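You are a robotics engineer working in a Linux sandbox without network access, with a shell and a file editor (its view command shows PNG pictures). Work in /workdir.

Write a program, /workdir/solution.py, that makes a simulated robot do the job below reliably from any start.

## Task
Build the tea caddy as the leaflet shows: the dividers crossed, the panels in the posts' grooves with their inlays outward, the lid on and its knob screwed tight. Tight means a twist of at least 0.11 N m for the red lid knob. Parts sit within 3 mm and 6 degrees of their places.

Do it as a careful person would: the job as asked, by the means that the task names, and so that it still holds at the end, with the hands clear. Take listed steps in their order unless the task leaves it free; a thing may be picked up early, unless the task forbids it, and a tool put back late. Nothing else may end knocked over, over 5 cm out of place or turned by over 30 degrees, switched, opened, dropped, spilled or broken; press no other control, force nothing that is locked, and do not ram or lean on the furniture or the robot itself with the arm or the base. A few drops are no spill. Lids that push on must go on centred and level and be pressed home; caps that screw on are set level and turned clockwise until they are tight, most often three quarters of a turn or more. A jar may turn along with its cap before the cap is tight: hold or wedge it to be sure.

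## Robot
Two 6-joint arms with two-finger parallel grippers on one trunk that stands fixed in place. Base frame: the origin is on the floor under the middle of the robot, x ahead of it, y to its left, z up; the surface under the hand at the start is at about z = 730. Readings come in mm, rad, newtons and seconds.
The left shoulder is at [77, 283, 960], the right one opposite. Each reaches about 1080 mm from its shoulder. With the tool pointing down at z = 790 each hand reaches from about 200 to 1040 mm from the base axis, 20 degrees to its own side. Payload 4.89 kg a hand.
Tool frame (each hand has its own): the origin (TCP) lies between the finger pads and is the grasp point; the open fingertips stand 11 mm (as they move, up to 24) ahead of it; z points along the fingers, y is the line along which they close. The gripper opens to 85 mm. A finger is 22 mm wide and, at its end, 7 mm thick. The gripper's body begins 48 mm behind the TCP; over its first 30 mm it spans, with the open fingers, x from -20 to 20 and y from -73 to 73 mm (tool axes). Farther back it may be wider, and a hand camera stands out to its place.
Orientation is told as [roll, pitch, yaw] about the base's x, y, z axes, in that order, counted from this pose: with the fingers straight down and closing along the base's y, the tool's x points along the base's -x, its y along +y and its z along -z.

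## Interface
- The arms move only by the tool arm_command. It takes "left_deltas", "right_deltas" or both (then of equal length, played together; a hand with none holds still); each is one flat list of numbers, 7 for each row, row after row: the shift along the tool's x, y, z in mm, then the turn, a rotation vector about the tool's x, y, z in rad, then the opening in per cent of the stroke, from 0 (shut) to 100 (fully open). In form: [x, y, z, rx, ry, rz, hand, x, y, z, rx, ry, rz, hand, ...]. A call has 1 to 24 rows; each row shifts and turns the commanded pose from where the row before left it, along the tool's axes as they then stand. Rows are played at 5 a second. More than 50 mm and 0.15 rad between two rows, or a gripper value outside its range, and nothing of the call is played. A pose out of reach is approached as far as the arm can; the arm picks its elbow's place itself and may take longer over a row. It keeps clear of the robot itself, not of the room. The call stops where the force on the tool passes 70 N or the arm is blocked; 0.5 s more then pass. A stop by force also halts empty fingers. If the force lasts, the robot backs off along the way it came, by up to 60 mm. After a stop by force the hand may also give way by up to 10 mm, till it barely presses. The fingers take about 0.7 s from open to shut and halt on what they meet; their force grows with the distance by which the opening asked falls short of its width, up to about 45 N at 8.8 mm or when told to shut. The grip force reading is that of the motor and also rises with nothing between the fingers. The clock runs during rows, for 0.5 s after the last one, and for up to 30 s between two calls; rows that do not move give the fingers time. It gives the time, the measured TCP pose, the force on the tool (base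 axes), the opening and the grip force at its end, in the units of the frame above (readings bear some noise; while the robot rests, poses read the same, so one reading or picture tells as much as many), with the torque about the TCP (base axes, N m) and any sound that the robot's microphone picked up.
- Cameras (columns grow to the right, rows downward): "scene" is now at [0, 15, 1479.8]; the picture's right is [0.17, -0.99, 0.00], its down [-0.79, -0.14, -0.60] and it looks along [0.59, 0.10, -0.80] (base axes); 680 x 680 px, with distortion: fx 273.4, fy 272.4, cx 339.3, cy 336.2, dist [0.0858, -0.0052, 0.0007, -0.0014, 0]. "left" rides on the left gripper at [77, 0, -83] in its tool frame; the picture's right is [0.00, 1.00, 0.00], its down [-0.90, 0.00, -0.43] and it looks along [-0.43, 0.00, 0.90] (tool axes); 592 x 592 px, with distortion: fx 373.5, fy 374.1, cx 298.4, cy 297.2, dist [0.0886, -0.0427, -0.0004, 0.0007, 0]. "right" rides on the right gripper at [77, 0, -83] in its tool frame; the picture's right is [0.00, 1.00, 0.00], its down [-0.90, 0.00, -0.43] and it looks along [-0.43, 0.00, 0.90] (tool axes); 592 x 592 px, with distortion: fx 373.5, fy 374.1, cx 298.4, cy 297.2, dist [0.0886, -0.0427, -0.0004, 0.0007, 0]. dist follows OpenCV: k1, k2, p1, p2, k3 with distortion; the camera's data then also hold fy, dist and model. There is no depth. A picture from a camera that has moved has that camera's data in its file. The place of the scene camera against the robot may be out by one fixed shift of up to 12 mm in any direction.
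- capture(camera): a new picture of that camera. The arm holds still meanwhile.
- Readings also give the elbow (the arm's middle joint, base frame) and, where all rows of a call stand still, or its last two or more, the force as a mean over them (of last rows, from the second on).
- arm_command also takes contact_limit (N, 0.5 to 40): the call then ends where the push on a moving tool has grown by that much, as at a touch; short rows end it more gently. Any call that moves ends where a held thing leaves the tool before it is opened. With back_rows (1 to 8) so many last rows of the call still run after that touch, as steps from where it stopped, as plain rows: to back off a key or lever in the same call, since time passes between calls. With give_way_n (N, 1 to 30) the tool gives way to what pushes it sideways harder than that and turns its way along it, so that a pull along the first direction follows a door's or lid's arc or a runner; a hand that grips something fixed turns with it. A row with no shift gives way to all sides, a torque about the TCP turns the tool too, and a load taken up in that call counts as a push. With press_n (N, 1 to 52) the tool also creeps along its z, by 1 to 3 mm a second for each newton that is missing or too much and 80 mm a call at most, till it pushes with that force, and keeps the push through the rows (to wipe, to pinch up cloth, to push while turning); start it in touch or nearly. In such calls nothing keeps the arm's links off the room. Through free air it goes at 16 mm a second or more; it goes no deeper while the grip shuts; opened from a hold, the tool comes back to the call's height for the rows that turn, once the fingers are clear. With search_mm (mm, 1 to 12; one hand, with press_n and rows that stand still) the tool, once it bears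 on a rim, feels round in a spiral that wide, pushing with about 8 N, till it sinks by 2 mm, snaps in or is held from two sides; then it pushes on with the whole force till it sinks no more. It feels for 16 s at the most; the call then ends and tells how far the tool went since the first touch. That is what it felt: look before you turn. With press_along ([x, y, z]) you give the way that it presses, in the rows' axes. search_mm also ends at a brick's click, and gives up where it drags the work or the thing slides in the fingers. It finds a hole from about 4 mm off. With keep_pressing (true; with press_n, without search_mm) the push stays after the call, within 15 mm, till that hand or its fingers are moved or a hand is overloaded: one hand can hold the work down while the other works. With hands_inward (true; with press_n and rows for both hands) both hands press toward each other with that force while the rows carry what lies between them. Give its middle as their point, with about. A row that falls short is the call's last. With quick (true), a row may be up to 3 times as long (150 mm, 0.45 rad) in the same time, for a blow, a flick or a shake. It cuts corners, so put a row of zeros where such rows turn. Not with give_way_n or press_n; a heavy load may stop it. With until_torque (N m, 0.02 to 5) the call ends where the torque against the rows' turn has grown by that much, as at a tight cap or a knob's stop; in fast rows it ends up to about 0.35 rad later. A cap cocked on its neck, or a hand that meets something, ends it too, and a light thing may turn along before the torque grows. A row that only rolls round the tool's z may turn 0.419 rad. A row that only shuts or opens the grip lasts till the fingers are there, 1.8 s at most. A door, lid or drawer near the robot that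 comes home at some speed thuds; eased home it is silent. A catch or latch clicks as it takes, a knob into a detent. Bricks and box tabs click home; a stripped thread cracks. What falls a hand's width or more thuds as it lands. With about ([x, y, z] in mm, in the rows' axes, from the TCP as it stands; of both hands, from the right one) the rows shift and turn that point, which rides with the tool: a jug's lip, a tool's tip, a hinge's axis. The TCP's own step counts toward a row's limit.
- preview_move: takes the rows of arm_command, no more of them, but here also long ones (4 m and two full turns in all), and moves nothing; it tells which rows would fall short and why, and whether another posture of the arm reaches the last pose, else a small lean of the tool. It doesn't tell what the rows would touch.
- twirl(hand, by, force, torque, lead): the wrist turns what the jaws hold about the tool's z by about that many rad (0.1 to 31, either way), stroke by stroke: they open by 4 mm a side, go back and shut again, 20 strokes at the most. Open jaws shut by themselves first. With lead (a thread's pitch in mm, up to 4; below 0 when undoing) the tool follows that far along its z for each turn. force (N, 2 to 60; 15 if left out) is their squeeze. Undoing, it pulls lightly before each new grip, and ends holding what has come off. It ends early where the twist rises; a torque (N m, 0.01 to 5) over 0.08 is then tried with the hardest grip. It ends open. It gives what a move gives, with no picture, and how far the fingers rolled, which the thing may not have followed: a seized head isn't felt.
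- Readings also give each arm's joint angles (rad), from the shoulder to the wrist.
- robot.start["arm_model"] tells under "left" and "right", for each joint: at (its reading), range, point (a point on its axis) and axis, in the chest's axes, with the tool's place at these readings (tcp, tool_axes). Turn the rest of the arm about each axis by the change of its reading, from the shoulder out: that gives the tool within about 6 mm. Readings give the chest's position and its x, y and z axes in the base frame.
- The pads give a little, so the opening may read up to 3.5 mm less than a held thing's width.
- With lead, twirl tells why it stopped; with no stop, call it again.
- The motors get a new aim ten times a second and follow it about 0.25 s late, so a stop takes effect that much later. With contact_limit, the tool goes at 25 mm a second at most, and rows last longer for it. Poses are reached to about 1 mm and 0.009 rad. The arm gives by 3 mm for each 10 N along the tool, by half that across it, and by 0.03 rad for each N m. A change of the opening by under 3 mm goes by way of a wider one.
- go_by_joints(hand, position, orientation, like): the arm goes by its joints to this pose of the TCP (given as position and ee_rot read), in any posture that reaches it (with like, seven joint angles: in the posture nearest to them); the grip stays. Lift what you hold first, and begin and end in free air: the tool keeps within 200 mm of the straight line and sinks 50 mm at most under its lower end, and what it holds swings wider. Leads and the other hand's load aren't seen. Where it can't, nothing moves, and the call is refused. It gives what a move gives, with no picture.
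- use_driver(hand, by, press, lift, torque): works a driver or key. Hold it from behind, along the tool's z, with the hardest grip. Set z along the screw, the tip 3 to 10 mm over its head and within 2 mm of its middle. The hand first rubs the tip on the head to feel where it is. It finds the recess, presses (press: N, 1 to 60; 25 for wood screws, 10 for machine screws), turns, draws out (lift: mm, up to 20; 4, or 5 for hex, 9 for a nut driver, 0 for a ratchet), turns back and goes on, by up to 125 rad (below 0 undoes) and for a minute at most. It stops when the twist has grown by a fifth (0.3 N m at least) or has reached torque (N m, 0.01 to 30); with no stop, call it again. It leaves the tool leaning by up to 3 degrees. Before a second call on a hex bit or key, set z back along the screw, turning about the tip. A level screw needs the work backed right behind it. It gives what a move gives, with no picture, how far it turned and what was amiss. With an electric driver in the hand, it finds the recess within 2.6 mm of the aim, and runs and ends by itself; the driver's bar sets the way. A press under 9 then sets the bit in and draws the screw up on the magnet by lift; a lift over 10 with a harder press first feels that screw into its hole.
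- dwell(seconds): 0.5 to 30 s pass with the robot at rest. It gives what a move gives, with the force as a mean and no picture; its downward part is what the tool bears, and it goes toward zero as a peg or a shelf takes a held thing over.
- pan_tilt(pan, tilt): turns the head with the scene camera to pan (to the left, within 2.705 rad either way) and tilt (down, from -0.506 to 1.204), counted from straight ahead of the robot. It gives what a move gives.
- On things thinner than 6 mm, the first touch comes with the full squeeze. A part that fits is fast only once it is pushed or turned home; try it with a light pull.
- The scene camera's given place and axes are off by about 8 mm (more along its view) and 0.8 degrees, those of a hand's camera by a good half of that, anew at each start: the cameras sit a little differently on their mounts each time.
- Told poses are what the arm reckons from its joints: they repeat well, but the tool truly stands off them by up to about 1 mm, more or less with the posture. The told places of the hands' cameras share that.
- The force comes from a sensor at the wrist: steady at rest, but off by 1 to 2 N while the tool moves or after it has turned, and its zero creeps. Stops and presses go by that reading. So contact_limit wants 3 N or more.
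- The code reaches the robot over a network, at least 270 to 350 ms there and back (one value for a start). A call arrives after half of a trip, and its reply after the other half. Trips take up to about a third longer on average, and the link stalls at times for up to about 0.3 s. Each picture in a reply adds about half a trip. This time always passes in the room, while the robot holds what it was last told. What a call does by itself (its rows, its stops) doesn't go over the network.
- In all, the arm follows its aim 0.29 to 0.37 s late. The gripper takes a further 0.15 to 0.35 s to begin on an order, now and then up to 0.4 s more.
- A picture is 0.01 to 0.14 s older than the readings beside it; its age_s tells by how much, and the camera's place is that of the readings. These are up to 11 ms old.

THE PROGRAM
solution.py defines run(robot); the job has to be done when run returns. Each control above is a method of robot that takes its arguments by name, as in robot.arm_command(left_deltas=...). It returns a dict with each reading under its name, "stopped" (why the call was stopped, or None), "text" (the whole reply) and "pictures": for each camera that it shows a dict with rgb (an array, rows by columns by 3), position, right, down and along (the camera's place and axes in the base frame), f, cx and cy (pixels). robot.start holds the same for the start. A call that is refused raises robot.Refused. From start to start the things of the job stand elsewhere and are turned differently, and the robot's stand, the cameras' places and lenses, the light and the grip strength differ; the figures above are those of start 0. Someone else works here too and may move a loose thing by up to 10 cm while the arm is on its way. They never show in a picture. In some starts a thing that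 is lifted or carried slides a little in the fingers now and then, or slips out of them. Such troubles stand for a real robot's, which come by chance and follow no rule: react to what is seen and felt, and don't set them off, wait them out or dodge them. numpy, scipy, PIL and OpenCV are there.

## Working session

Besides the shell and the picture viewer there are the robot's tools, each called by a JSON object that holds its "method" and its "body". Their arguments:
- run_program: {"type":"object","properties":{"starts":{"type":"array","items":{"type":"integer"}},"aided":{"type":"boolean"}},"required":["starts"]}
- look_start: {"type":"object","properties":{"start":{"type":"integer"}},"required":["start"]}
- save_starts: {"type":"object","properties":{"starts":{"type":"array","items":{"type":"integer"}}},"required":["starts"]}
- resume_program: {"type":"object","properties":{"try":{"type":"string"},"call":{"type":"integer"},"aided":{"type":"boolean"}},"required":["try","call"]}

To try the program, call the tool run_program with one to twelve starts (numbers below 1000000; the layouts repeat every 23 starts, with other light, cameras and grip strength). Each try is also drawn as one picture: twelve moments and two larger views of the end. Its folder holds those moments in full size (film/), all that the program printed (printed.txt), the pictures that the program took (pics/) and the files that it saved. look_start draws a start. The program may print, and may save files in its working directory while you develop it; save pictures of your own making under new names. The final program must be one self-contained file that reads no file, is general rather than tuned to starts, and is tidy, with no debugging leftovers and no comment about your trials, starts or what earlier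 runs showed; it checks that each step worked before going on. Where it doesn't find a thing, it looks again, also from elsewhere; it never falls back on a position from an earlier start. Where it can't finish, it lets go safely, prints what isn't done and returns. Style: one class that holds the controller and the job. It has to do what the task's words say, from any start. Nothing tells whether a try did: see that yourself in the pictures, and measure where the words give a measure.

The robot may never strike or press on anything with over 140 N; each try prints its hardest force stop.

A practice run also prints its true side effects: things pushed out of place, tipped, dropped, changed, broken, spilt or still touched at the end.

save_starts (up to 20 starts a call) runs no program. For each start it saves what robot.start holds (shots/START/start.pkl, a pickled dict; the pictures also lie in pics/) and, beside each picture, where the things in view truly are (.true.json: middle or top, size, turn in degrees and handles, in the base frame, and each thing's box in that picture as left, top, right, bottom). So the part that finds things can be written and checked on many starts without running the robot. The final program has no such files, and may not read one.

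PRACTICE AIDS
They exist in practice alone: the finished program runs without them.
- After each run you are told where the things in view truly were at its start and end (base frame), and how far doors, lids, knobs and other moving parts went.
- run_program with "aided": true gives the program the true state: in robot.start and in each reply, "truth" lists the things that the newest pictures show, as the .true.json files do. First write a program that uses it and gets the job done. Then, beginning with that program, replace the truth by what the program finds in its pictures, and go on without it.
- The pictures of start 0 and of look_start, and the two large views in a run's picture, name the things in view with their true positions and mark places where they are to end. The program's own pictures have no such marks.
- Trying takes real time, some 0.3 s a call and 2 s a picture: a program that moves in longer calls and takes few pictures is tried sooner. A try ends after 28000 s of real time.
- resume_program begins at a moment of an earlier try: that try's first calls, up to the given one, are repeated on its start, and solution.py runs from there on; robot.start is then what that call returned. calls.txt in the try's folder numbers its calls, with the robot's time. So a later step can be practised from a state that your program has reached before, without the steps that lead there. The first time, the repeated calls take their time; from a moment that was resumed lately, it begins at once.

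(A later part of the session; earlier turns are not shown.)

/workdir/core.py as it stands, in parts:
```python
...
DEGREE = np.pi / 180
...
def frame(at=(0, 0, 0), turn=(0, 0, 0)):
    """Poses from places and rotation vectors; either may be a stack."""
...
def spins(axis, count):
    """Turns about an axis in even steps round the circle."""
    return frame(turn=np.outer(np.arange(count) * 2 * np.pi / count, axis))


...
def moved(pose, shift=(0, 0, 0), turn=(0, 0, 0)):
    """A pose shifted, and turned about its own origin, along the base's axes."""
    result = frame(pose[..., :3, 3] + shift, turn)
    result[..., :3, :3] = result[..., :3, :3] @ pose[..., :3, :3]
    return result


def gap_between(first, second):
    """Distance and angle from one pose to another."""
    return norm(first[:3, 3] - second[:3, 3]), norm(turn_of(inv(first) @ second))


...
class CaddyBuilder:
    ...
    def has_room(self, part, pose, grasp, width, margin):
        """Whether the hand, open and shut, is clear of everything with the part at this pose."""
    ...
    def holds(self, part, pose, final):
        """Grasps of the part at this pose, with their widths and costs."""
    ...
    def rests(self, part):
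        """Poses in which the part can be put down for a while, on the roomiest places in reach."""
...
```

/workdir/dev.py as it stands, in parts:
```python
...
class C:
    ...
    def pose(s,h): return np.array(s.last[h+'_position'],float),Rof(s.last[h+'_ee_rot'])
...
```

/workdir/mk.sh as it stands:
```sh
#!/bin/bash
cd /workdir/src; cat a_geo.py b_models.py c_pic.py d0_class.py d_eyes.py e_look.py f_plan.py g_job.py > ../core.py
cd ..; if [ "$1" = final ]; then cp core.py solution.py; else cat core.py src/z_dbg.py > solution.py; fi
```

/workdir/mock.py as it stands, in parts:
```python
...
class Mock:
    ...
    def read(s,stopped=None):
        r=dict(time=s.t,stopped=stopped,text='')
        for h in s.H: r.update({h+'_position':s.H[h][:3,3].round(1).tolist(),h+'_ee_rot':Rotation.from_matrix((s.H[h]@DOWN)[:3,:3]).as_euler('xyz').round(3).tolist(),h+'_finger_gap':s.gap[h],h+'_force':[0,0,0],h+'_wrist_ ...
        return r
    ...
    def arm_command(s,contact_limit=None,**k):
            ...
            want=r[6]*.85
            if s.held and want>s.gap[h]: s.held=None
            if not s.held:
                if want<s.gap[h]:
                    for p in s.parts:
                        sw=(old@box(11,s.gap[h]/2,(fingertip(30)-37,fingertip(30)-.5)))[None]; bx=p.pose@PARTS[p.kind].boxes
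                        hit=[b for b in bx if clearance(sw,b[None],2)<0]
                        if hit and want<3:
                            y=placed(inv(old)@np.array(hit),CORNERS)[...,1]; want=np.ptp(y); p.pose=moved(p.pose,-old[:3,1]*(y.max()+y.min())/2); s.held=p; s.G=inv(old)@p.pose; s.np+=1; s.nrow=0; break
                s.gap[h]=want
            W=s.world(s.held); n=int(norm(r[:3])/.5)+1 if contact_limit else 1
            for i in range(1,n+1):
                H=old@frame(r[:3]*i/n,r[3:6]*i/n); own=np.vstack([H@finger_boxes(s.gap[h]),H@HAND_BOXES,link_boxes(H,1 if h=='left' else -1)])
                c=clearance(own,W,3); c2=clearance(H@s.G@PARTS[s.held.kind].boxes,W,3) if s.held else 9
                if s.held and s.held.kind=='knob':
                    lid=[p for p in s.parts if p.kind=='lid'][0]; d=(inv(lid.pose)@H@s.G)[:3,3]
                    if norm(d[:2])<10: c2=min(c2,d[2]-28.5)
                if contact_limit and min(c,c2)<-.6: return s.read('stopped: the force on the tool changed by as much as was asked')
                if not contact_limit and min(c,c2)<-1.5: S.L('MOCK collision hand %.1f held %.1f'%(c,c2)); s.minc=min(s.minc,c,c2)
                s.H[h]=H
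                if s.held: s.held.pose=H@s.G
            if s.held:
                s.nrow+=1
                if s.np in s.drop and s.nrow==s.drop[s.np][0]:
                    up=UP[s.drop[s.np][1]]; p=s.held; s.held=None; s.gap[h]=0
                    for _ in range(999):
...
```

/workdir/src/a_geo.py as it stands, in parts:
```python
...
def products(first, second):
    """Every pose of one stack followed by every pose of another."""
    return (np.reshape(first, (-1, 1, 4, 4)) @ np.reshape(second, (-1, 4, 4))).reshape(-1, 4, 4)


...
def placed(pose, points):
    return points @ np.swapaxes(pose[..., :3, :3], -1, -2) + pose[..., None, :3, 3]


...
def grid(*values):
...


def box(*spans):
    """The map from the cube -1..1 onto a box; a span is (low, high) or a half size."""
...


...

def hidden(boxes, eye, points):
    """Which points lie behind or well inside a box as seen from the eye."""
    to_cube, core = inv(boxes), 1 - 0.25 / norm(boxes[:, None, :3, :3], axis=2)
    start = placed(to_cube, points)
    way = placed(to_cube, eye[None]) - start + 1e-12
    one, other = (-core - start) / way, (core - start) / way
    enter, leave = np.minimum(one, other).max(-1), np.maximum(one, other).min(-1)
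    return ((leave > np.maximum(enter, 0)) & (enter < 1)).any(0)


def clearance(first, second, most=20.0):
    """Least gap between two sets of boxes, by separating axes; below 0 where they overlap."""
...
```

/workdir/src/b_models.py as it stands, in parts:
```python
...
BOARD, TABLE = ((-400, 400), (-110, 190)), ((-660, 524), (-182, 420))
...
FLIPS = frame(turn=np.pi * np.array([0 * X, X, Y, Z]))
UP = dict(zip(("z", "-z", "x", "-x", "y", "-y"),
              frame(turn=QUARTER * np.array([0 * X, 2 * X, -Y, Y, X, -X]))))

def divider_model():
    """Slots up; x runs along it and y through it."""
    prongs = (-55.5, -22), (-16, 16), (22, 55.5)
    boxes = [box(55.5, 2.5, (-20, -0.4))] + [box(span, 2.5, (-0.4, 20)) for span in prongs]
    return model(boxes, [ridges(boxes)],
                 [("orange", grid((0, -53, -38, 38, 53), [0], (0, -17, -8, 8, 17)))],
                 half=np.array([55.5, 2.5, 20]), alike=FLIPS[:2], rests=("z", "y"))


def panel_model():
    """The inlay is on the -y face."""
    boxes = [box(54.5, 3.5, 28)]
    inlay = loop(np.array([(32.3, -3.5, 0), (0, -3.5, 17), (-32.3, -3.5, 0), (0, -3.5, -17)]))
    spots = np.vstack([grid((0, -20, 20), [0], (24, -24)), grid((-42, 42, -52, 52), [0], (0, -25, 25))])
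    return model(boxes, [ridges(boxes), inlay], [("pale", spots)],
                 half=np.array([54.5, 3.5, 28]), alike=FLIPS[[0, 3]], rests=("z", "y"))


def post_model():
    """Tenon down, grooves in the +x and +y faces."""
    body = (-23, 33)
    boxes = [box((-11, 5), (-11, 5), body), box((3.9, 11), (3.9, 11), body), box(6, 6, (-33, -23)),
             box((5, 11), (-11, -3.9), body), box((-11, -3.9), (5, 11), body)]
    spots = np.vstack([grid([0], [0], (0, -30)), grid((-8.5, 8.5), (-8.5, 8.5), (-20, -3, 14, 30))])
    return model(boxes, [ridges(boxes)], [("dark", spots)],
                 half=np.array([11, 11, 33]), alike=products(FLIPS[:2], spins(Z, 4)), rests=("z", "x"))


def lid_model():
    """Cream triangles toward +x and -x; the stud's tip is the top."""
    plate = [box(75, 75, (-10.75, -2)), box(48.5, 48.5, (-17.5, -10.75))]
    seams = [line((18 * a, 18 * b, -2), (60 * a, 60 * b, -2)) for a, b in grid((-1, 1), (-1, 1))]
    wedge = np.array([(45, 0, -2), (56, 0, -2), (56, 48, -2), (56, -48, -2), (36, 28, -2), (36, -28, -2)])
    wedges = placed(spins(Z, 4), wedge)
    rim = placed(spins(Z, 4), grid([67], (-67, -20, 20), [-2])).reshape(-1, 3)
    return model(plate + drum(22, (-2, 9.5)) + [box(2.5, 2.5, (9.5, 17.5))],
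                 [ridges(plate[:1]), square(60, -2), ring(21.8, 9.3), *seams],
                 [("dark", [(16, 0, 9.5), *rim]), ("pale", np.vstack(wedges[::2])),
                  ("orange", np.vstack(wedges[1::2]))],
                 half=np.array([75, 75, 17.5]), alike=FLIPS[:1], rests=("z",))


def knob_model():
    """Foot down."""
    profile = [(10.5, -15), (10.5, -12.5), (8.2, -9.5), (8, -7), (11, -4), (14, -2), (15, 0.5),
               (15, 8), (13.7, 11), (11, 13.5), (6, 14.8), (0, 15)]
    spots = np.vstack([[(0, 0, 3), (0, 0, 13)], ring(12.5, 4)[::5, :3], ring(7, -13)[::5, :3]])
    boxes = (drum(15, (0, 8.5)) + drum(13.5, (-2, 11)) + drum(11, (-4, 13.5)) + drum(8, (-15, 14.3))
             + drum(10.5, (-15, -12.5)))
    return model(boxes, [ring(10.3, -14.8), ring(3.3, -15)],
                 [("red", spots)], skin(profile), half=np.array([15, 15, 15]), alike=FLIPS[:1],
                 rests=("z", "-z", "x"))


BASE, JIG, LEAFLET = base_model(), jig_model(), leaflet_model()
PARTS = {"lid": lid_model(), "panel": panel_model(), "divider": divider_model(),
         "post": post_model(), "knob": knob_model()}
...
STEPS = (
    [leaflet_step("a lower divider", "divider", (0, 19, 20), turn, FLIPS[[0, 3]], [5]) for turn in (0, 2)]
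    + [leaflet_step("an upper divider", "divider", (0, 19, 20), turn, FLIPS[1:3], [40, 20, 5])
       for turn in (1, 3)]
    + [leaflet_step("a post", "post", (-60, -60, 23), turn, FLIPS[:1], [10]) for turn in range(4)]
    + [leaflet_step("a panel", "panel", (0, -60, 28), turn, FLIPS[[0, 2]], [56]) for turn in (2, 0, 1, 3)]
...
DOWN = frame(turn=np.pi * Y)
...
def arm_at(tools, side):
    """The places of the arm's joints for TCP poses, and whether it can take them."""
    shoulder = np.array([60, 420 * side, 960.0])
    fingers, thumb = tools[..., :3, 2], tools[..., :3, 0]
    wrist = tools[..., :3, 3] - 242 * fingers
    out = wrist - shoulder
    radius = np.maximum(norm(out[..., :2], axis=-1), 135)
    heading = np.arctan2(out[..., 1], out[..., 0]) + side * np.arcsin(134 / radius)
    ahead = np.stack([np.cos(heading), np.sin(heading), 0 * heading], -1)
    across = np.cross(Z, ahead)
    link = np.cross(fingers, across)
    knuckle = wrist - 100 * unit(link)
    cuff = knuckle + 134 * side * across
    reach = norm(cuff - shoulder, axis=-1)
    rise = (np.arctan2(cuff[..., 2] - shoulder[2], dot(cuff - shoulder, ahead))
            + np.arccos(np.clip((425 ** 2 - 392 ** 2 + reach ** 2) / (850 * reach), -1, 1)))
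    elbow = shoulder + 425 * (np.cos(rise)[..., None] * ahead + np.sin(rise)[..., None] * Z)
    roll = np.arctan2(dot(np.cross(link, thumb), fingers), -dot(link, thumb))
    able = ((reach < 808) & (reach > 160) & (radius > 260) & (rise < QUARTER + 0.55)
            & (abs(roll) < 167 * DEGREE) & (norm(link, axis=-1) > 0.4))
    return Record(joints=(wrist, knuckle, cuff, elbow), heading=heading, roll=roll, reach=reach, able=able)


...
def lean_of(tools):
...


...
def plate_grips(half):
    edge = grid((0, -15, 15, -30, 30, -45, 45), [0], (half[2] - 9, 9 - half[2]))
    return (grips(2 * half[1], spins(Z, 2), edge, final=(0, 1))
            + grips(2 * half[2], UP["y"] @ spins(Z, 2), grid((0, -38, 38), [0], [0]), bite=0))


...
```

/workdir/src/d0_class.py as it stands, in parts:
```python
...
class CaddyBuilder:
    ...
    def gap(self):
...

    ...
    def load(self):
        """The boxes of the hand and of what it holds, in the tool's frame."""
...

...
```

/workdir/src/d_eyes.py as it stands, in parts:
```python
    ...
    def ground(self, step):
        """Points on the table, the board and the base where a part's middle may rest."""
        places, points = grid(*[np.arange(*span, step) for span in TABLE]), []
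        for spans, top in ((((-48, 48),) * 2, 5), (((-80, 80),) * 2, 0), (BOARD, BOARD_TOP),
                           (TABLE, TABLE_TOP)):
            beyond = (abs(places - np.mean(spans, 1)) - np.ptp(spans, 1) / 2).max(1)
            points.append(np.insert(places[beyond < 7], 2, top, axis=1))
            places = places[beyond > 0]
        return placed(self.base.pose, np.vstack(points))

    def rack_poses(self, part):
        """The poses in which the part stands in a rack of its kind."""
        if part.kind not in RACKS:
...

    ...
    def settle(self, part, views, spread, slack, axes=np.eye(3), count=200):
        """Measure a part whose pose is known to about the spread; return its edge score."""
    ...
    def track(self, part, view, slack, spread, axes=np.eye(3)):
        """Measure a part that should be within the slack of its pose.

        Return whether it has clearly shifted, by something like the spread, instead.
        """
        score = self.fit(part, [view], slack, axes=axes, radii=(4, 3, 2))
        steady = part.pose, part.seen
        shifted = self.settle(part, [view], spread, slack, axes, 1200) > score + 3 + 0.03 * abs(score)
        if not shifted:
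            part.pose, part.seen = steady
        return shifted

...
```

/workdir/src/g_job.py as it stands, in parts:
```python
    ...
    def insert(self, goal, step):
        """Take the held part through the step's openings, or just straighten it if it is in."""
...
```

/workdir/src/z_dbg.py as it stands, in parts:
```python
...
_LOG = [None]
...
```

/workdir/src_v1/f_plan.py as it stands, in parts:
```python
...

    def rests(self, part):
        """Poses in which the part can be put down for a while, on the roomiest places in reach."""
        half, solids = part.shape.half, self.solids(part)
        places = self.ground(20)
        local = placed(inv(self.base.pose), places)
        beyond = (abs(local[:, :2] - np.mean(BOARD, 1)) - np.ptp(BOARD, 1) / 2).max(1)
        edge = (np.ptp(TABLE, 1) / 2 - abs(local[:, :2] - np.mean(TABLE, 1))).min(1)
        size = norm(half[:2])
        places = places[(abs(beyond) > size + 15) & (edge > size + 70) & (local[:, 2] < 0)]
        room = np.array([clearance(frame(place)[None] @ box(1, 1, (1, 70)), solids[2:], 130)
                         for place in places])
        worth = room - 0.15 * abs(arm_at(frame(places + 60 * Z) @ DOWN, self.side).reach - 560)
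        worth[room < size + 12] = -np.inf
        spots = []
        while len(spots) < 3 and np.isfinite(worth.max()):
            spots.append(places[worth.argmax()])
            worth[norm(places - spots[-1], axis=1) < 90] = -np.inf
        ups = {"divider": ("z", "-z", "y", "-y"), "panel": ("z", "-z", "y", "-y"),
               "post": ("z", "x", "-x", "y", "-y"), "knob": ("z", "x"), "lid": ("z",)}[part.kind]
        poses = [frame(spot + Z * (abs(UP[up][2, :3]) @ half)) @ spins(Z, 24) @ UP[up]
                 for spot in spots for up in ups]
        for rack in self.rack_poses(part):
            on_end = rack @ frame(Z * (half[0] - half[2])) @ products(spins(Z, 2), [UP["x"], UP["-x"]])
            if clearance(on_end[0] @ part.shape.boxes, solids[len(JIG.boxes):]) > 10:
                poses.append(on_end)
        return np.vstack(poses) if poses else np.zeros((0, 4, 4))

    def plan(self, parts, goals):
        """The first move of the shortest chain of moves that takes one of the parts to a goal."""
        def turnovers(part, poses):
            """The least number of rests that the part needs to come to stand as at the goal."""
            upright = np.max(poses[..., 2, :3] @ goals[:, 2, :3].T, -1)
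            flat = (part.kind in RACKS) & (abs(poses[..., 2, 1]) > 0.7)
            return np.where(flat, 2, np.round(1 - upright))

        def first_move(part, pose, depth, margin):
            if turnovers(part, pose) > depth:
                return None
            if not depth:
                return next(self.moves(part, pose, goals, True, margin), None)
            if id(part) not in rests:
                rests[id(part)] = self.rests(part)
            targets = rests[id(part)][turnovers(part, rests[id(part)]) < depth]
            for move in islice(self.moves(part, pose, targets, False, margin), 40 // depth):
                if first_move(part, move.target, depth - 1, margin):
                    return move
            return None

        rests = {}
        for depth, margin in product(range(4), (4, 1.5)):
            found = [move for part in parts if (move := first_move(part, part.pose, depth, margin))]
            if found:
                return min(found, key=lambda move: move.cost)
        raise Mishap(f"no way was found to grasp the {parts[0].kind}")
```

```bash
cd /workdir; sed -n '/#104 t161/,/#141 t207 cpu32 ==/p' /tmp/mock4.txt | cut -c1-200 | sed 's/stopped: the force on the tool changed by as much as was asked/TOUCH/; s/F \[0, 0, 0\] gap [0-9.]*//'; cat /tmp/o7.txt;  grep -h "==\|MISHAP\|check\|MOCK\|pick\|Error\|SHIFT" /tmp/mock7.txt | cut -c1-190
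```

```text
     #104 t161 cpu29 recognise divider 2 [199.88 -21.67   3.55] [-155.94   89.84    0.18] up [-0.  0. -1.] seen True 
   #104 t161 cpu29 pick divider [199.88 -21.67   3.55] [-155.94   89.84    0.18] final w 5.0 tcp [  0.   0. -26.] lean 0>0 roll 7>-39 reach 519>618
     #106 t163 cpu30 track divider [-0.07 -0.08 -0.11] [ 0.09 -0.07 -0.04] seen True  n 131 q 0.41 
      #108 t168 cpu30 play 10 {'contact_limit': 7}   tool [0. 0. 0.] [ 0.  0. -0.]
      #109 t169 cpu30 gap 5.112379468155575
      #112 t172 cpu30 sway [ 0.21 -0.23 -0.   -0.93 -0.83 -0.21]
     #112 t172 cpu30 track divider [ 0.58 -0.16 -0.59] [ 0.27  0.5  -0.01] seen True SHIFT n 114 q 0.38 
      #113 t174 cpu30 align 1 [  0.08   0.11 -73.68] [-0.11 -0.64  0.02] foot [-0.14  0.15] aim [ 0. -0.]
      #114 t176 cpu30 play 6 {'contact_limit': 7}   held [  0.08   0.11 -45.68] [-0.11 -0.64  0.02]
      #115 t176 cpu30 sway [ 0.02 -0.16 -0.03 -0.74 -0.19  0.04]
     #115 t176 cpu31 track divider [ 0.19 -0.04 -0.2 ] [ 0.09  0.19 -0.05] seen True  n 113 q 0.37 
      #116 t177 cpu31 align 1 [ -0.08   0.31 -42.93] [ 0.73  0.34 -0.02] foot [0.04 0.06] aim [0.   0.27]
      #117 t181 cpu31 play 12 {'contact_limit': 4}   held [ -0.08   0.31 -22.93] [ 0.73  0.34 -0.02]
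      #117 t181 cpu31 align 0 [ -0.08   0.31 -22.93] [ 0.73  0.34 -0.02] foot [0.04 0.06] aim [0.   0.27]
      #118 t182 cpu31 play 11 {'contact_limit': 4}  TOUCH held [ -0.08   0.31 -19.93] [ 0.73  0.34 -0.02]
      #120 t183 cpu31 sway [-0.16  0.03 -0.09 -0.23  0.74  0.63]
     #120 t183 cpu31 track divider [ 0.08 -0.02 -0.1 ] [ 0.07  0.09 -0.02] seen True  n 113 q 0.36 
      #121 t185 cpu31 align 1 [ -0.29   0.62 -22.92] [-0.14  0.22 -0.  ] foot [-0.22  0.67] aim [0.   0.77]
      #122 t186 cpu31 play 11 {'contact_limit': 4}  TOUCH held [ -0.29   0.62 -19.92] [-0.14  0.22 -0.  ]
      #124 t188 cpu31 align 1 [  0.26  -0.27 -22.92] [ 0.26 -0.12  0.  ] foot [ 0.22 -0.36] aim [-0.   -0.23]
      #125 t191 cpu31 play 11 {'contact_limit': 4}   held [ 0.26 -0.27 -7.92] [ 0.26 -0.12  0.  ]
      #126 t192 cpu31 align 1 [ 0.08 -0.09 -7.92] [-0.14 -0.52 -0.  ] foot [-0.1  -0.04] aim [ 0. -0.]
      #127 t193 cpu31 play 6 {'contact_limit': 4}  TOUCH held [ 0.08 -0.09 -7.92] [-0.14 -0.52 -0.  ]
      #129 t194 cpu31 sway [ 0.01  0.13 -0.09  0.59 -0.02  0.04]
     #129 t194 cpu31 track divider [ 0.08 -0.   -0.1 ] [ 0.06  0.08 -0.02] seen True  n 112 q 0.35 
      #130 t196 cpu31 align 1 [-0.12  0.52 -7.91] [ 0.35  0.64 -0.  ] foot [0.1 0.4] aim [0.  0.5]
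      #131 t197 cpu31 play 6 {'contact_limit': 4}  TOUCH held [-0.12  0.52 -5.51] [ 0.35  0.64 -0.  ]
      #133 t199 cpu31 align 1 [-0.12 -0.56 -7.51] [-0.4   0.64 -0.01] foot [ 0.1  -0.42] aim [ 0.  -0.5]
      #134 t201 cpu31 play 6 {'contact_limit': 4}  TOUCH held [-0.12 -0.56 -2.01] [-0.4   0.64 -0.01]
      #135 t202 cpu31 play 6 {'contact_limit': 5}  TOUCH held [-0.12 -0.56 -2.01] [-0.4   0.64 -0.01]
      #136 t203 cpu31 play 6 {'contact_limit': 8}  TOUCH held [-0.12 -0.56 -2.01] [-0.4   0.64 -0.01]
      #137 t204 cpu31 play 6 {'contact_limit': 12}  TOUCH held [-0.12 -0.56 -2.01] [-0.4   0.64 -0.01]
     #137 t204 cpu31 seated [-0.12 -0.56 -2.01] [-0.4   0.64 -0.01]
      #141 t207 cpu31 sway [ 0.05 -0.13 -0.03 -0.44 -0.13  0.02]
     #141 t207 cpu32 track divider [-0.81 -0.66 -0.33] [-0.2  -0.14  0.2 ] seen True  n 126 q 0.38 
     #141 t207 cpu32 check [-0.81 -0.66 -0.33] [-0.2  -0.14  0.2 ] True
#141 t207 cpu32 == an upper divider
#31 t47 cpu20 == a lower divider
   #31 t47 cpu20 pick divider [-324.58    3.02    3.93] [-0.04 -0.03 -0.04] REST [180. -22.   4.] [ 0.  0. -0.] w 5.0 tcp [19.  0. 26.] lean 15>15 roll 3>4 reach 791>285
   #50 t80 cpu22 pick divider [179.95 -22.03   3.63] [  0.21  -0.67 179.92] final w 5.0 tcp [ 0.  0. 26.] lean 0>0 roll 3>6 reach 369>546
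     #67 t104 cpu24 check [-0.18 -0.12  0.06] [-0.2   0.07 -0.03] True
#67 t104 cpu24 == a lower divider
   #67 t104 cpu24 pick divider [-324.64  -64.85    3.91] [ 0.17  0.01 -0.02] REST [180. -22.   4.] [ 0.  0. -0.] w 5.0 tcp [34.  0. 26.] lean 15>15 roll -1>4 reach 785>270
   #86 t135 cpu26 pick divider [180.13 -22.28   3.53] [  -0.08   -0.2  -179.95] final w 5.0 tcp [ 0.  0. 26.] lean 0>0 roll 3>3 reach 369>551
     #103 t160 cpu28 check [ 0.    0.   -0.07] [-0.03 -0.07 -0.08] True
#103 t160 cpu28 == an upper divider
   #103 t160 cpu28 pick divider [-324.52   70.84    4.03] [179.83   0.11  -0.12] REST [180. -22.   4.] [180.    -0.01  -0.  ] w 5.0 tcp [ 19.   0. -26.] lean 15>15 roll 8>4 reach 787>285
   #122 t191 cpu30 pick divider [179.94 -21.96   3.62] [  -0.   -179.89   -0.25] final w 5.0 tcp [ -0.   0. -26.] lean 0>0 roll 3>-86 reach 369>567
     #142 t223 cpu32 check [-0.1   0.01 -0.2 ] [-0.13  0.2   0.01] True
#142 t223 cpu32 == an upper divider
   #142 t223 cpu32 pick divider [-324.56  138.86    3.9 ] [179.8   -0.04   0.11] REST [380. 278.  -5.] [ 127.27 -127.28   -0.  ] w 5.0 tcp [ 19.   0. -26.] lean 15>15 roll 12>-39 reach 789>1
   #162 t256 cpu34 pick divider [380.18 278.06  -4.83] [-126.73  126.91    0.11] final w 5.0 tcp [ -0.   0. -26.] lean 1>0 roll -31>-86 reach 212>529
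     #181 t288 cpu36 check [ 0.25 -0.13  0.06] [ 0.01 -0.23 -0.05] True
#181 t288 cpu36 == a post
   #185 t296 cpu37 pick post [  65.1  -133.03    7.88] [ -0.04  -0.17 -16.63] final w 22.0 tcp [ 0. -0. 35.] lean 0>0 roll -25>-1 reach 517>620
     #202 t321 cpu39 check [ 0.21 -0.21  0.23] [ 0.04 -0.16  0.16] True
#202 t321 cpu39 == a post
   #206 t328 cpu41 pick post [154.13 126.98  16.9 ] [-0.13 -0.09 95.99] final w 22.0 tcp [ 0.  0. 35.] lean 0>0 roll 26>-1 reach 390>502
     #223 t352 cpu43 check [-0.14  0.44  0.25] [-0.21  0.08  0.07] True
#223 t352 cpu43 == a post
   #227 t358 cpu45 pick post [ -88.94 -127.95    7.88] [ -0.06  -0.2  130.98] final w 22.0 tcp [ 0.  0. 35.] lean 0>0 roll -55>11 reach 663>485
```

```bash
cd /workdir; cat > t7.py <<'E'
import sys
from mock import *
S._LOG[0]=sys.stdout
def setup(n):
    m=Mock(n); k=CaddyBuilder(m); k.base.pose=m.B; k.leaflet.pose=m.Lf; k.side=1 if m.B[1,3]>0 else -1
    for kind in PARTS:
        for p,q in zip([p for p in k.parts if p.kind==kind],[q for q in m.parts if q.kind==kind]): p.pose=q.pose
    return m,k
if __name__=='__main__':
  for n in (4,0,11):
    m,k=setup(n); p=[p for p in k.parts if p.kind=='divider'][3]
    g,w,c=k.holds(p,p.pose,False); T=p.pose@g; lo=arm_at(T,k.side); hi=arm_at(moved(T,100*Z),k.side)
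    print(n,m.B[:3,3])
    for i in np.argsort(hi.reach+1000*(w>10)+1000*(lean_of(T)>.6))[:14]:
        print(g[i][:3,3],'lean %.0f reach %.0f %.0f roll %.0f cost %.1f'%(lean_of(T[i])/DEGREE,lo.reach[i],hi.reach[i],lo.roll[i]/DEGREE,c[i]),k.has_room(p,p.pose,g[i],w[i],4),k.has_room(p,p.pose,g[i],w[i],1.5))
E
python3 t7.py; cat /tmp/o7.txt;  grep -h "==\|MISHAP\|check\|MOCK\|pick\|Error\|SHIFT" /tmp/mock7.txt | cut -c1-190 | tail -n +23
```

```text
4 [739. 194. 755.]
[52.74 -0.   -7.53] lean 30 reach 807 811 roll 46 cost inf False False
[52.74 -0.   -7.53] lean 30 reach 807 811 roll -134 cost inf False False
[ 52.74  -0.   -24.4 ] lean 30 reach 807 813 roll 46 cost inf False False
[ 52.74  -0.   -24.4 ] lean 30 reach 807 813 roll -134 cost inf True True
[37.74  0.   -7.53] lean 30 reach 815 819 roll 46 cost inf False False
[37.74  0.   -7.53] lean 30 reach 815 819 roll -134 cost inf False False
[ 37.74   0.   -24.4 ] lean 30 reach 815 821 roll 46 cost inf False False
[ 37.74   0.   -24.4 ] lean 30 reach 815 821 roll -134 cost inf True True
[22.74  0.   -7.53] lean 30 reach 823 827 roll 45 cost inf False False
[22.74  0.   -7.53] lean 30 reach 823 827 roll -135 cost inf False False
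[ 22.74   0.   -24.4 ] lean 30 reach 823 829 roll 45 cost inf False False
[ 22.74   0.   -24.4 ] lean 30 reach 823 829 roll -135 cost inf True True
[ 7.74  0.   -7.53] lean 30 reach 832 836 roll 44 cost inf False False
[ 7.74  0.   -7.53] lean 30 reach 832 836 roll -136 cost inf False False
0 [704. 230. 755.]
[52.74  0.   -7.53] lean 30 reach 765 769 roll 44 cost 5.5 False False
[52.74  0.   -7.53] lean 30 reach 765 769 roll -136 cost 5.8 False False
[ 52.74   0.   -24.4 ] lean 30 reach 765 771 roll 44 cost 4.3 False False
[ 52.74   0.   -24.4 ] lean 30 reach 765 771 roll -136 cost 4.6 True True
[37.74  0.   -7.53] lean 30 reach 773 777 roll 43 cost 4.8 False False
[37.74  0.   -7.53] lean 30 reach 773 777 roll -137 cost 5.1 False False
[ 37.74   0.   -24.4 ] lean 30 reach 773 779 roll 43 cost 3.5 False False
[ 37.74   0.   -24.4 ] lean 30 reach 773 779 roll -137 cost 3.8 True True
[22.74  0.   -7.53] lean 30 reach 782 786 roll -137 cost 4.4 False False
[22.74  0.   -7.53] lean 30 reach 782 786 roll 43 cost 4.0 False False
[ 22.74   0.   -24.4 ] lean 30 reach 782 788 roll -137 cost 3.2 True True
[ 22.74   0.   -24.4 ] lean 30 reach 782 788 roll 43 cost 2.8 False False
[ 7.74  0.   -7.53] lean 30 reach 791 795 roll 42 cost 3.5 False False
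[ 7.74  0.   -7.53] lean 30 reach 791 795 roll -138 cost 3.9 False False
11 [ 710. -335.  755.]
[52.74  0.   -7.53] lean 30 reach 705 708 roll 12 cost 5.4 False False
[52.74  0.   -7.53] lean 30 reach 705 708 roll -168 cost inf False False
[ 52.74   0.   -24.4 ] lean 30 reach 705 710 roll 12 cost 4.1 False False
[ 52.74   0.   -24.4 ] lean 30 reach 705 710 roll -168 cost inf True True
[37.74  0.   -7.53] lean 30 reach 721 723 roll -169 cost inf False False
[37.74  0.   -7.53] lean 30 reach 721 723 roll 11 cost 4.6 False False
[ 37.74   0.   -24.4 ] lean 30 reach 720 725 roll -169 cost inf True True
[ 37.74   0.   -24.4 ] lean 30 reach 720 725 roll 11 cost 3.4 False False
[22.74  0.   -7.53] lean 30 reach 736 738 roll 11 cost 3.9 False False
[22.74  0.   -7.53] lean 30 reach 736 738 roll -169 cost inf False False
[ 22.74   0.   -24.4 ] lean 30 reach 735 740 roll 11 cost 2.6 False False
[ 22.74   0.   -24.4 ] lean 30 reach 735 740 roll -169 cost inf True True
[ 7.74  0.   -7.53] lean 30 reach 751 753 roll -169 cost inf False False
[ 7.74  0.   -7.53] lean 30 reach 751 753 roll 11 cost 3.1 False False
#223 t352 cpu43 == a post
   #227 t358 cpu45 pick post [ -88.94 -127.95    7.88] [ -0.06  -0.2  130.98] final w 22.0 tcp [ 0.  0. 35.] lean 0>0 roll -55>11 reach 663>485
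     #245 t386 cpu46 check [0.47 0.01 0.16] [0.12 0.54 0.15] True
#245 t386 cpu46 == a post
   #249 t392 cpu48 pick post [-219.84  239.96    7.86] [ -0.05  -0.23 -52.89] final w 22.0 tcp [ 0. -0. 35.] lean 0>0 roll 56>9 reach 779>605
     #266 t416 cpu50 check [0.04 0.07 0.14] [-0.27  0.04  0.06] True
#266 t416 cpu50 == a panel
   #266 t416 cpu51 pick panel [-184.73  -64.88   11.91] [-0.05 -0.04 -0.06] REST [380. 278.   3.] [  0.   0. -45.] w 7.0 tcp [ 0.  0. 35.] lean 0>0 roll -1>14 reach 742>217
   #285 t447 cpu52 pick panel [380.02 277.96   2.6 ] [  0.11   0.1  -45.04] final w 7.0 tcp [ 0.  0. 35.] lean 0>0 roll -166>10 reach 216>546
     #309 t490 cpu54 check [ 0.25  0.74 -0.1 ] [-0.13  0.54 -0.01] True
#309 t490 cpu54 == a panel
   #309 t490 cpu54 pick panel [-184.74    3.01   11.93] [0.01 0.04 0.01] final w 7.0 tcp [ 0. -0. 35.] lean 0>0 roll 4>-1 reach 733>561
     #327 t516 cpu55 check [ 0.06  0.11 -0.1 ] [-0.01 -0.49 -0.08] True
#327 t516 cpu55 == a panel
   #327 t516 cpu55 pick panel [-184.76   70.94   12.  ] [-0.01  0.08 -0.04] final w 7.0 tcp [ 0.  0. 35.] lean 0>0 roll 8>95 reach 729>491
     #350 t548 cpu57 check [0.33 0.88 0.07] [-0.12  0.04  0.04] True
#350 t548 cpu57 == a panel
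   #350 t548 cpu57 pick panel [-184.73  138.76   11.91] [-0.08  0.01  0.  ] final w 7.0 tcp [ 0. -0. 35.] lean 0>0 roll 13>-86 reach 730>611
     #368 t577 cpu58 check [ 0.54 -0.19  0.22] [ 0.03  0.54 -0.15] True
#368 t577 cpu58 == the lid
   #372 t585 cpu59 pick lid [381.01 -33.05   0.91] [  0.02  -0.04 -70.  ] final w 44.0 tcp [ 0.  0. 22.] lean 0>0 roll -22>49 reach 172>556
   #378 t597 cpu60 MISHAP Mishap('the fingers missed the lid')
   #383 t605 cpu61 pick lid [381.   -33.06   0.91] [  0.03  -0.01 -70.  ] final w 44.0 tcp [ 0.  0. 22.] lean 0>0 roll -22>49 reach 172>556
```

```bash
cd /workdir; sed -n '/#372 t585/,$p' /tmp/mock7.txt | cut -c1-200 | head -20; cat /tmp/o7.txt; python3 - <<'E'
import json
for c in('scene','left','right'):
    for t in json.load(open(f'/workdir/shots/7/pics/000_{c}.true.json'))['things']:
        if 'lid' in t['name']: print(t)
E
```

```text
     #372 t585 cpu59 recognise lid 2 [381.01 -33.05   0.91] [  0.02  -0.04 -70.  ] up [0. 0. 1.] seen True 
   #372 t585 cpu59 pick lid [381.01 -33.05   0.91] [  0.02  -0.04 -70.  ] final w 44.0 tcp [ 0.  0. 22.] lean 0>0 roll -22>49 reach 172>556
     #374 t590 cpu60 track lid [-0.05  0.   -0.07] [-0.02 -0.02 -0.02] seen True  n 379 q 0.43 
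      #376 t595 cpu60 play 12 {'contact_limit': 7} F [0, 0, 0] gap 58.0  tool [0.04 0.09 0.  ] [0. 0. 0.]
   #378 t597 cpu60 MISHAP Mishap('the fingers missed the lid')
     #383 t605 cpu61 recognise lid 2 [381.   -33.06   0.91] [  0.03  -0.01 -70.  ] up [-0.  0.  1.] seen True 
   #383 t605 cpu61 pick lid [381.   -33.06   0.91] [  0.03  -0.01 -70.  ] final w 44.0 tcp [ 0.  0. 22.] lean 0>0 roll -22>49 reach 172>556
     #385 t609 cpu61 track lid [-0.05  0.01 -0.07] [-0.02 -0.06 -0.02] seen True  n 379 q 0.43 
      #387 t615 cpu61 play 12 {'contact_limit': 7} F [0, 0, 0] gap 58.0  tool [ 0. -0.  0.] [ 0.  0. -0.]
   #389 t617 cpu61 MISHAP Mishap('the fingers missed the lid')
     #394 t624 cpu62 recognise lid 2 [380.99 -33.1    0.92] [  0.03  -0.   -70.  ] up [-0.  0.  1.] seen True 
   #394 t624 cpu62 pick lid [380.99 -33.1    0.92] [  0.03  -0.   -70.  ] final w 44.0 tcp [ 0.  0. 22.] lean 0>0 roll -22>49 reach 172>556
     #396 t628 cpu62 track lid [-0.05 -0.01 -0.08] [-0.01 -0.05 -0.02] seen True  n 379 q 0.43 
      #398 t634 cpu62 play 12 {'contact_limit': 7} F [0, 0, 0] gap 58.0  tool [-0.  0.  0.] [-0. -0. -0.]
   #400 t636 cpu62 MISHAP Mishap('the fingers missed the lid')
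     #405 t643 cpu63 recognise lid 2 [380.98 -33.13   0.92] [  0.03  -0.01 -70.  ] up [-0.  0.  1.] seen True 
   #405 t643 cpu63 pick lid [380.98 -33.13   0.92] [  0.03  -0.01 -70.  ] final w 44.0 tcp [-0.  0. 22.] lean 0>0 roll -22>49 reach 172>556
     #407 t648 cpu64 track lid [-0.05 -0.   -0.07] [-0.02 -0.05 -0.02] seen True  n 379 q 0.43 
      #409 t653 cpu64 play 12 {'contact_limit': 7} F [0, 0, 0] gap 58.0  tool [-0.05  0.13 -0.  ] [-0. -0. -0.]
   #411 t655 cpu64 MISHAP Mishap('the fingers missed the lid')
the lid: the fingers missed the lid
the lid: the fingers missed the lid
the lid: the fingers missed the lid
the lid: the fingers missed the lid
the lid: the fingers missed the lid
the lid: the fingers missed the lid
Stopped: gave up on the lid
Not done: the lid, the knob
7 sim 698 s, 435 calls, cpu 67, picks 23, minc 99.0 12
{'name': 'veneered caddy lid', 'centre': [329.0, -302.0, 756.0], 'size': [150.0, 150.0, 35.0], 'yaw': 110.0, 'tilt': 0, 'foot_top_z': [739.0, 774.0], 'box': [324, 357, 397, 431]}
{'name': 'red lid knob', 'centre': [435.0, -464.0, 754.0], 'size': [30.0, 30.0, 30.0], 'yaw': -6.0, 'tilt': 0, 'foot_top_z': [739.0, 769.0], 'box': [389, 332, 400, 345]}
{'name': 'veneered caddy lid', 'centre': [329.0, -302.0, 756.0], 'size': [150.0, 150.0, 35.0], 'yaw': 110.0, 'tilt': 0, 'foot_top_z': [739.0, 774.0], 'box': [-2, -4, 82, 38]}
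{'name': 'red lid knob', 'centre': [435.0, -464.0, 754.0], 'size': [30.0, 30.0, 30.0], 'yaw': -6.0, 'tilt': 0, 'foot_top_z': [739.0, 769.0]}
{'name': 'veneered caddy lid', 'centre': [329.0, -302.0, 756.0], 'size': [150.0, 150.0, 35.0], 'yaw': 110.0, 'tilt': 0, 'foot_top_z': [739.0, 774.0], 'box': [442, -5, 600, 191]}
{'name': 'red lid knob', 'centre': [435.0, -464.0, 754.0], 'size': [30.0, 30.0, 30.0], 'yaw': -6.0, 'tilt': 0, 'foot_top_z': [739.0, 769.0], 'box': [346, 188, 375, 218]}
```

```bash
cd /workdir; python3 - <<'E'
def sub(f,a,b):
    s=open('/workdir/src/'+f).read(); assert s.count(a)==1,(f,a,s.count(a)); open('/workdir/src/'+f,'w').write(s.replace(a,b))
sub('b_models.py','edge, final=(0, 1))','edge, final=(0, 1), angles=spins(Y, 48))')
sub('b_models.py','(reach < 808)','(reach < 810)')
sub('f_plan.py','''        worth = room - 0.15 * abs(arm_at(frame(places + 60 * Z) @ DOWN, self.side).reach - 560)
''','''        worth = room - (abs(arm_at(frame(places + 60 * Z) @ DOWN, self.side).reach - 540) / 50) ** 2
''')
sub('d_eyes.py','''        shifted = self.settle(part, [view], spread, slack, axes, 1200) > score + 3 + 0.03 * abs(score)
        if not shifted:
''','''        gain = self.settle(part, [view], spread, slack, axes, 1200) - score
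        distance, angle = gap_between(part.pose, steady[0])
        shifted = gain > 3 + 0.03 * abs(score) and distance + 30 * angle > 1.3
        if not shifted:
''')
E
./mk.sh; cat > /tmp/c.py <<'E'
import sys; sys.path.insert(0,'/workdir')
from t7 import *
m,k=setup(7); p=k.lid; mv=k.plan([p],k.base.pose@STEPS[-2].poses); m.H['right']=p.pose@mv.grasp; m.gap['right']=58
print(m.arm_command(right_deltas=[0]*7)['right_finger_gap'], inv(p.pose)@m.H['right'])
for n in (4,0,11,7,14):
    m,k=setup(n)
    for i,p in enumerate([p for p in k.parts if p.kind=='divider']):
        mv=k.plan([p],k.base.pose@STEPS[i].poses); T=p.pose@mv.grasp; print(n,i,mv.final,mv.grasp[:3,3].round(),round(lean_of(T)/DEGREE),arm_at(T,k.side).reach.round(),(arm_at(T,k.side).roll/DEGREE).round(),(inv(m.B)@mv.target)[:3,3],arm_at(mv.target@mv.grasp,k.side).reach.round())
E
python3 /tmp/c.py
```

```text
40.48000000000002 [[ 0.71  0.71 -0.    0.  ]
 [ 0.71 -0.71 -0.   -0.  ]
 [-0.    0.   -1.   21.9 ]
 [ 0.    0.    0.    1.  ]]
4 0 True [ 0. -0. 26.] 0 757.0 33.0 [-0. 19. 20.] 626.0
4 1 True [ 2. -0. 26.] 8 780.0 38.0 [ -0. -19.  20.] 576.0
4 2 False [  6.   0. -25.] 23 791.0 42.0 [200. -22.   4.] 428.0
4 3 False [ 39.   0. -23.] 38 804.0 -136.0 [200. -22.   4.] 722.0
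0 0 True [ 0.  0. 26.] 0 725.0 30.0 [ 0. 19. 20.] 581.0
0 1 True [-0.  0. 26.] 0 769.0 34.0 [  0. -19.  20.] 547.0
0 2 True [  2.   0. -26.] 8 793.0 38.0 [-19.   0.  20.] 543.0
0 3 False [ 21.  -0. -25.] 23 797.0 43.0 [320. 118.   4.] 491.0Traceback (most recent call last):
  File "/tmp/c.py", line 8, in <module>
    mv=k.plan([p],k.base.pose@STEPS[i].poses); T=p.pose@mv.grasp; print(n,i,mv.final,mv.grasp[:3,3].round(),round(lean_of(T)/DEGREE),arm_at(T,k.side).reach.round(),(arm_at(T,k.side).roll/DEGREE).round(),(inv(m.B)@mv.target)[:3,3],arm_at(mv.target@mv.grasp,k.side).reach.round())
  File "/workdir/solution.py", line 1118, in plan
    raise Mishap(f"no way was found to grasp the {parts[0].kind}")
solution.Mishap: no way was found to grasp the divider
```

```bash
cd /workdir; python3 - <<'E'
s=open('mock.py').read()
s=s.replace("want=np.ptp(y);","want=np.ptp(y) if p.kind not in('lid','knob') else dict(lid=44,knob=30)[p.kind];")
open('mock.py','w').write(s)
E
cat > /tmp/c.py <<'E'
import sys; sys.path.insert(0,'/workdir')
from t7 import *
m,k=setup(11); p=[p for p in k.parts if p.kind=='divider'][0]
for q in k.parts: print(q.kind,(inv(m.B)@q.pose)[:3,3] if q.pose is not None else None)
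g,w,c=k.holds(p,p.pose,False); T=p.pose@g; lo=arm_at(T,k.side); hi=arm_at(moved(T,100*Z),k.side)
for i in np.argsort(c)[:12]:
    print(g[i][:3,3],'lean %.0f reach %.0f %.0f roll %.0f cost %.1f'%(lean_of(T[i])/DEGREE,lo.reach[i],hi.reach[i],lo.roll[i]/DEGREE,c[i]),k.has_room(p,p.pose,g[i],w[i],4),k.has_room(p,p.pose,g[i],w[i],1.5))
print(np.unique((inv(m.B)@k.rests(p))[:,:3,3].round(),axis=0))
E
python3 /tmp/c.py
```

```text
lid [222. -69.   1.]
panel [-185.  -65.   12.]
panel [-185.    3.   12.]
panel [-185.   71.   12.]
panel [-185.  139.   12.]
divider [-325.  -65.    4.]
divider [-325.    3.    4.]
divider [-325.   71.    4.]
divider [-325.  139.    4.]
post [213. 158.  17.]
post [192.  55.  17.]
post [139. 227.   8.]
post [-146.   35.   17.]
knob [251.  87.  -1.]
[ 5.92  0.   25.3 ] lean 23 reach 787 794 roll -1 cost 1.6 True True
[ 7.74  0.   24.4 ] lean 30 reach 763 767 roll -1 cost 1.9 False False
[20.92  0.   25.3 ] lean 23 reach 772 779 roll -1 cost 2.1 True True
[ 9.42  0.   23.28] lean 38 reach 743 744 roll -1 cost 2.4 False False
[-7.26  0.   24.4 ] lean 30 reach 777 782 roll -1 cost 2.6 False False
[22.74  0.   24.4 ] lean 30 reach 748 752 roll -1 cost 2.6 False False
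[34.01  0.   25.95] lean 15 reach 785 796 roll -1 cost 2.6 True True
[5.92 0.   7.6 ] lean 23 reach 787 792 roll -1 cost 2.7 False False
[-9.08  0.   25.3 ] lean 23 reach 802 809 roll -1 cost 2.8 True True
[35.92  0.   25.3 ] lean 23 reach 757 765 roll -1 cost 2.8 True True
[10.94  0.   21.94] lean 45 reach 729 725 roll -1 cost 2.9 False False
[49.01  0.   25.95] lean 15 reach 770 781 roll -1 cost 3.1 True True
[[-440.  278.  -22.]
 [-440.  278.   -5.]
 [-340.  278.  -22.]
 [-340.  278.   -5.]
 [-325.  -65.   40.]
 [-240.  278.  -22.]
 [-240.  278.   -5.]]
```

```bash
cd /workdir; python3 - <<'E'
def sub(f,a,b):
    s=open('/workdir/src/'+f).read(); assert s.count(a)==1,(f,a,s.count(a)); open('/workdir/src/'+f,'w').write(s.replace(a,b))
sub('a_geo.py','''def hidden(''','''def beyond(spans, points):
    """How far points lie outside a rectangle; below 0 within it."""
    return (abs(points[..., :2] - np.mean(spans, 1)) - np.ptp(spans, 1) / 2).max(-1)


def hidden(''')
sub('d_eyes.py','''            beyond = (abs(places - np.mean(spans, 1)) - np.ptp(spans, 1) / 2).max(1)
            points.append(np.insert(places[beyond < 7], 2, top, axis=1))
            places = places[beyond > 0]
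''','''            points.append(np.insert(places[beyond(spans, places) < 7], 2, top, axis=1))
            places = places[beyond(spans, places) > 0]
''')
s=open('/workdir/src/f_plan.py').read()
a=s.index('    def rests('); b=s.index('    def plan(')
s=s[:a]+'''    def rests(self, part):
        """Poses in which the part can be put down for a while, on the roomiest places in reach."""
        def level(points):
            """How far the points are from the board's edge, or from the outskirts of the table."""
            local = placed(inv(self.base.pose), points)
            return np.minimum(abs(beyond(BOARD, local)), -beyond(TABLE, local) - 50)

        def fits(pose):
            bulk = pose @ box(*half)
            return (level(placed(bulk, grid(*[np.linspace(-1, 1, 9)] * 3))).min() > 10
                    and clearance(bulk[None], solids[2:]) > 12)

        half, solids, places = part.shape.half, self.solids(part), self.ground(20)
        reach = arm_at(frame(places + 60 * Z) @ DOWN, self.side).reach
        places, reach = places[abs(reach - 520) < 250], reach[abs(reach - 520) < 250]
        room = [clearance(frame(place)[None] @ box(1, 1, (1, 70)), solids[2:], 90) for place in places]
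        worth = np.minimum(room, level(places) + 20) - ((reach - 540) / 50) ** 2
        lying = np.array([frame(Z * (abs(UP[up][2, :3]) @ half)) @ UP[up] for up in part.shape.stands])
        poses = []
        for _ in range(5):
            spot = places[worth.argmax()]
            worth[norm(places - spot, axis=1) < 70] = -np.inf
            if len(poses) < 50 * len(lying):
                poses += filter(fits, frame(spot) @ products(spins(Z, 24), lying))
        for rack in self.rack_poses(part):
            on_end = rack @ frame(Z * (half[0] - half[2])) @ products(spins(Z, 2), [UP["x"], UP["-x"]])
            if clearance(on_end[0] @ part.shape.boxes, solids[len(JIG.boxes):]) > 10:
                poses += list(on_end)
        return np.reshape(poses, (-1, 4, 4))

'''+s[b:]
open('/workdir/src/f_plan.py','w').write(s)
sub('b_models.py','alike=FLIPS[:2], rests=("z", "y"))','alike=FLIPS[:2], **PLATE_RESTS)')
sub('b_models.py','alike=FLIPS[[0, 3]], rests=("z", "y"))','alike=FLIPS[[0, 3]], **PLATE_RESTS)')
sub('b_models.py',''' alike=products(FLIPS[:2], spins(Z, 4)), rests=("z", "x"))''',''' alike=products(FLIPS[:2], spins(Z, 4)), rests=("z", "x"),
                 stands=("z", "x", "-x", "y", "-y"))''')
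sub('b_models.py','rests=("z",))','rests=("z",), stands=("z",))')
sub('b_models.py','rests=("z", "-z", "x"))','rests=("z", "-z", "x"), stands=("z", "x"))')
sub('b_models.py','''

def divider_model''','''# A part is found with one of its rests up, as it is or as an alike; it is put down on its stands.
PLATE_RESTS = {"rests": ("z", "y"), "stands": ("z", "-z", "y", "-y")}


def divider_model''')
E
./mk.sh; cat > t8.py <<'E'
from t7 import *
def chain(k,step,verbose):
    out=[]
    for _ in range(5):
        loose=[p for p in k.parts if p.kind==step.kind and not p.step and p.pose is not None]
        mv=k.plan(loose,k.base.pose@step.poses); p=mv.part; T=p.pose@mv.grasp; G=mv.target@mv.grasp; a,b=arm_at(T,k.side),arm_at(G,k.side)
        out.append('%s%d/%d'%('' if mv.final else '*',lean_of(T)/DEGREE+.5,a.reach)+('' if mv.final else '@%d,%d'%tuple((inv(k.base.pose)@mv.target)[:2,3])))
        p.pose=mv.target
        if mv.final: p.step=step; return '>'.join(out)
    return 'LOOP'
for n in map(int,sys.argv[1:]):
    m,k=setup(n); t=time.time(); r=[]
    for step in STEPS:
        try: r.append(chain(k,step,0))
        except Exception as e: r.append('FAIL(%s %s)'%(step.kind,type(e).__name__))
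    print(n,'%.0fs'%(time.time()-t),' '.join(r),flush=True)
E
export OMP_NUM_THREADS=1; python3 t8.py 0 1 2 3 4 5 6 7 8 9 10 11 > /tmp/a.txt 2>&1 & python3 t8.py 12 13 14 15 16 17 18 19 20 21 22 > /tmp/b.txt 2>&1; wait; cat /tmp/a.txt /tmp/b.txt
```

```text
0 1s 0/724 0/769 8/793 *23/796@400,258>0/743 0/710 0/645 0/399 *15/775@400,258>0/745 0/622 0/672 0/726 0/781 0/476 *45/241@260,-2>*45/328@300,57>0/536
1 2s 0/756 8/779 *23/791@440,-41>0/498 *38/804@440,-41>0/498 0/554 0/621 0/422 *45/566@359,38>0/572 0/658 0/711 0/766 *15/787@240,118>0/655 0/469 *45/673@280,-2>0/527
2 2s 0/756 8/779 *23/791@440,58>0/598 *38/804@440,-62>0/478 0/580 0/787 *45/580@440,58>0/600 *0/779@440,58>*45/794@319,-61>0/470 0/658 0/711 0/766 *15/787@440,58>0/599 0/602 0/532
3 1s 0/724 0/769 8/793 *23/796@320,-42>0/436 0/493 0/484 0/758 *15/779@180,-42>0/458 0/622 0/672 0/726 0/781 0/616 *45/575@300,57>0/536
4 1s 0/756 8/779 *23/791@260,-42>0/490 *38/804@260,-42>0/490 0/474 0/558 0/496 0/768 0/658 0/711 0/766 *15/787@280,-2>0/531 0/706 0/535
5 1s 0/756 8/779 *23/791@440,78>0/618 *38/804@440,-1>0/538 0/485 0/464 0/435 0/450 0/658 0/711 0/766 *15/787@440,78>0/619 0/656 0/470
6 0s 0/724 0/769 8/793 *23/796@420,258>0/745 0/657 0/668 0/453 0/775 0/622 0/672 0/726 0/781 0/608 0/482
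7 2s *23/777@180,-42>0/374 *23/786@180,-42>0/374 *23/773@180,-42>0/374 *23/775@180,-42>0/374 0/516 0/389 0/662 0/777 8/696 0/742 0/733 0/729 0/172 0/258
8 1s 0/724 0/769 8/793 *23/796@400,258>0/743 0/443 0/608 0/413 *45/641@340,137>0/621 0/622 0/672 0/726 0/781 0/509 0/731
9 1s 0/756 8/779 *23/791@440,78>0/618 *38/804@440,-1>0/538 0/479 0/752 0/547 *15/751@320,118>0/652 0/658 0/711 0/766 *15/787@440,78>0/619 0/523 0/491
10 2s 0/756 8/779 *23/791@440,58>0/598 *38/804@440,-21>0/518 0/714 0/745 *15/760@440,-21>0/521 *45/252@440,-21>0/521 0/658 0/711 0/766 *15/787@440,58>0/599 0/597 0/545
11 2s *23/777@-59,218>0/612 *23/786@-59,218>0/612 *23/773@-59,218>0/612 *23/775@-59,218>0/612 0/350 0/420 0/334 0/692 8/696 0/742 0/733 0/729 0/339 0/281
12 1s 0/756 8/779 *23/791@340,-2>0/528 *38/804@340,-2>0/528 0/475 0/540 0/441 *0/793@260,-42>0/493 0/658 0/711 0/766 *15/787@260,-42>0/492 0/665 0/437
13 3s 0/756 8/779 *23/791@440,78>0/618 *38/804@440,-1>0/538 0/449 *15/746@440,-1>0/541 *45/495@440,-1>0/541 *15/775@440,-1>*45/751@440,-1>0/541 0/658 0/711 0/766 *15/787@440,78>0/619 0/632 0/514
14 3s *23/797@200,-22>0/399 *23/791@200,-22>0/399 *23/794@200,-22>0/399 *23/795@200,-22>0/399 0/321 0/472 0/699 0/468 *0/779@180,-42>0/426 0/780 0/783 0/791 0/350 0/449
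15 1s 0/724 0/769 8/793 *23/796@400,258>0/743 0/461 0/610 0/585 *30/763@259,118>0/604 0/622 0/672 0/726 0/781 0/515 0/351
16 3s *23/783@160,37>0/387 *23/796@160,37>0/387 *23/776@160,37>0/387 *23/773@160,37>0/387 0/255 0/469 0/728 0/677 *0/739@160,37>0/390 0/752 0/731 0/728 0/234 0/411
17 1s 0/756 8/779 *23/791@440,78>0/618 *38/804@440,-1>0/538 0/672 0/763 0/710 0/651 0/658 0/711 0/766 *15/787@200,118>0/660 0/481 0/492
18 1s 0/756 8/779 *23/791@240,118>0/653 *38/804@320,118>0/649 0/722 0/677 0/470 0/777 0/658 0/711 0/766 *15/787@200,118>0/660 0/478 0/430
19 1s 0/756 8/779 *23/791@440,-1>0/538 *38/804@440,-1>0/538 0/735 0/680 0/603 *0/794@279,138>0/673 0/658 0/711 0/766 *15/787@440,-1>0/540 0/505 0/427
20 2s 0/756 8/779 *23/791@299,118>0/649 *38/804@359,-21>0/509 0/462 0/695 0/478 *0/789@339,78>*45/784@339,78>0/612 0/658 0/711 0/766 *15/787@280,118>0/652 0/478 0/556
21 1s 0/724 0/769 8/793 *23/796@440,57>0/547 0/575 0/454 *45/236@340,-42>0/440 *30/805@340,-42>*45/646@340,-42>0/440 0/622 0/672 0/726 0/781 0/505 0/336
22 1s 0/756 8/779 *23/791@440,78>0/618 *38/804@440,-1>0/538 0/733 0/529 0/755 0/510 0/658 0/711 0/766 *15/787@300,-42>0/490 0/690 0/551
```

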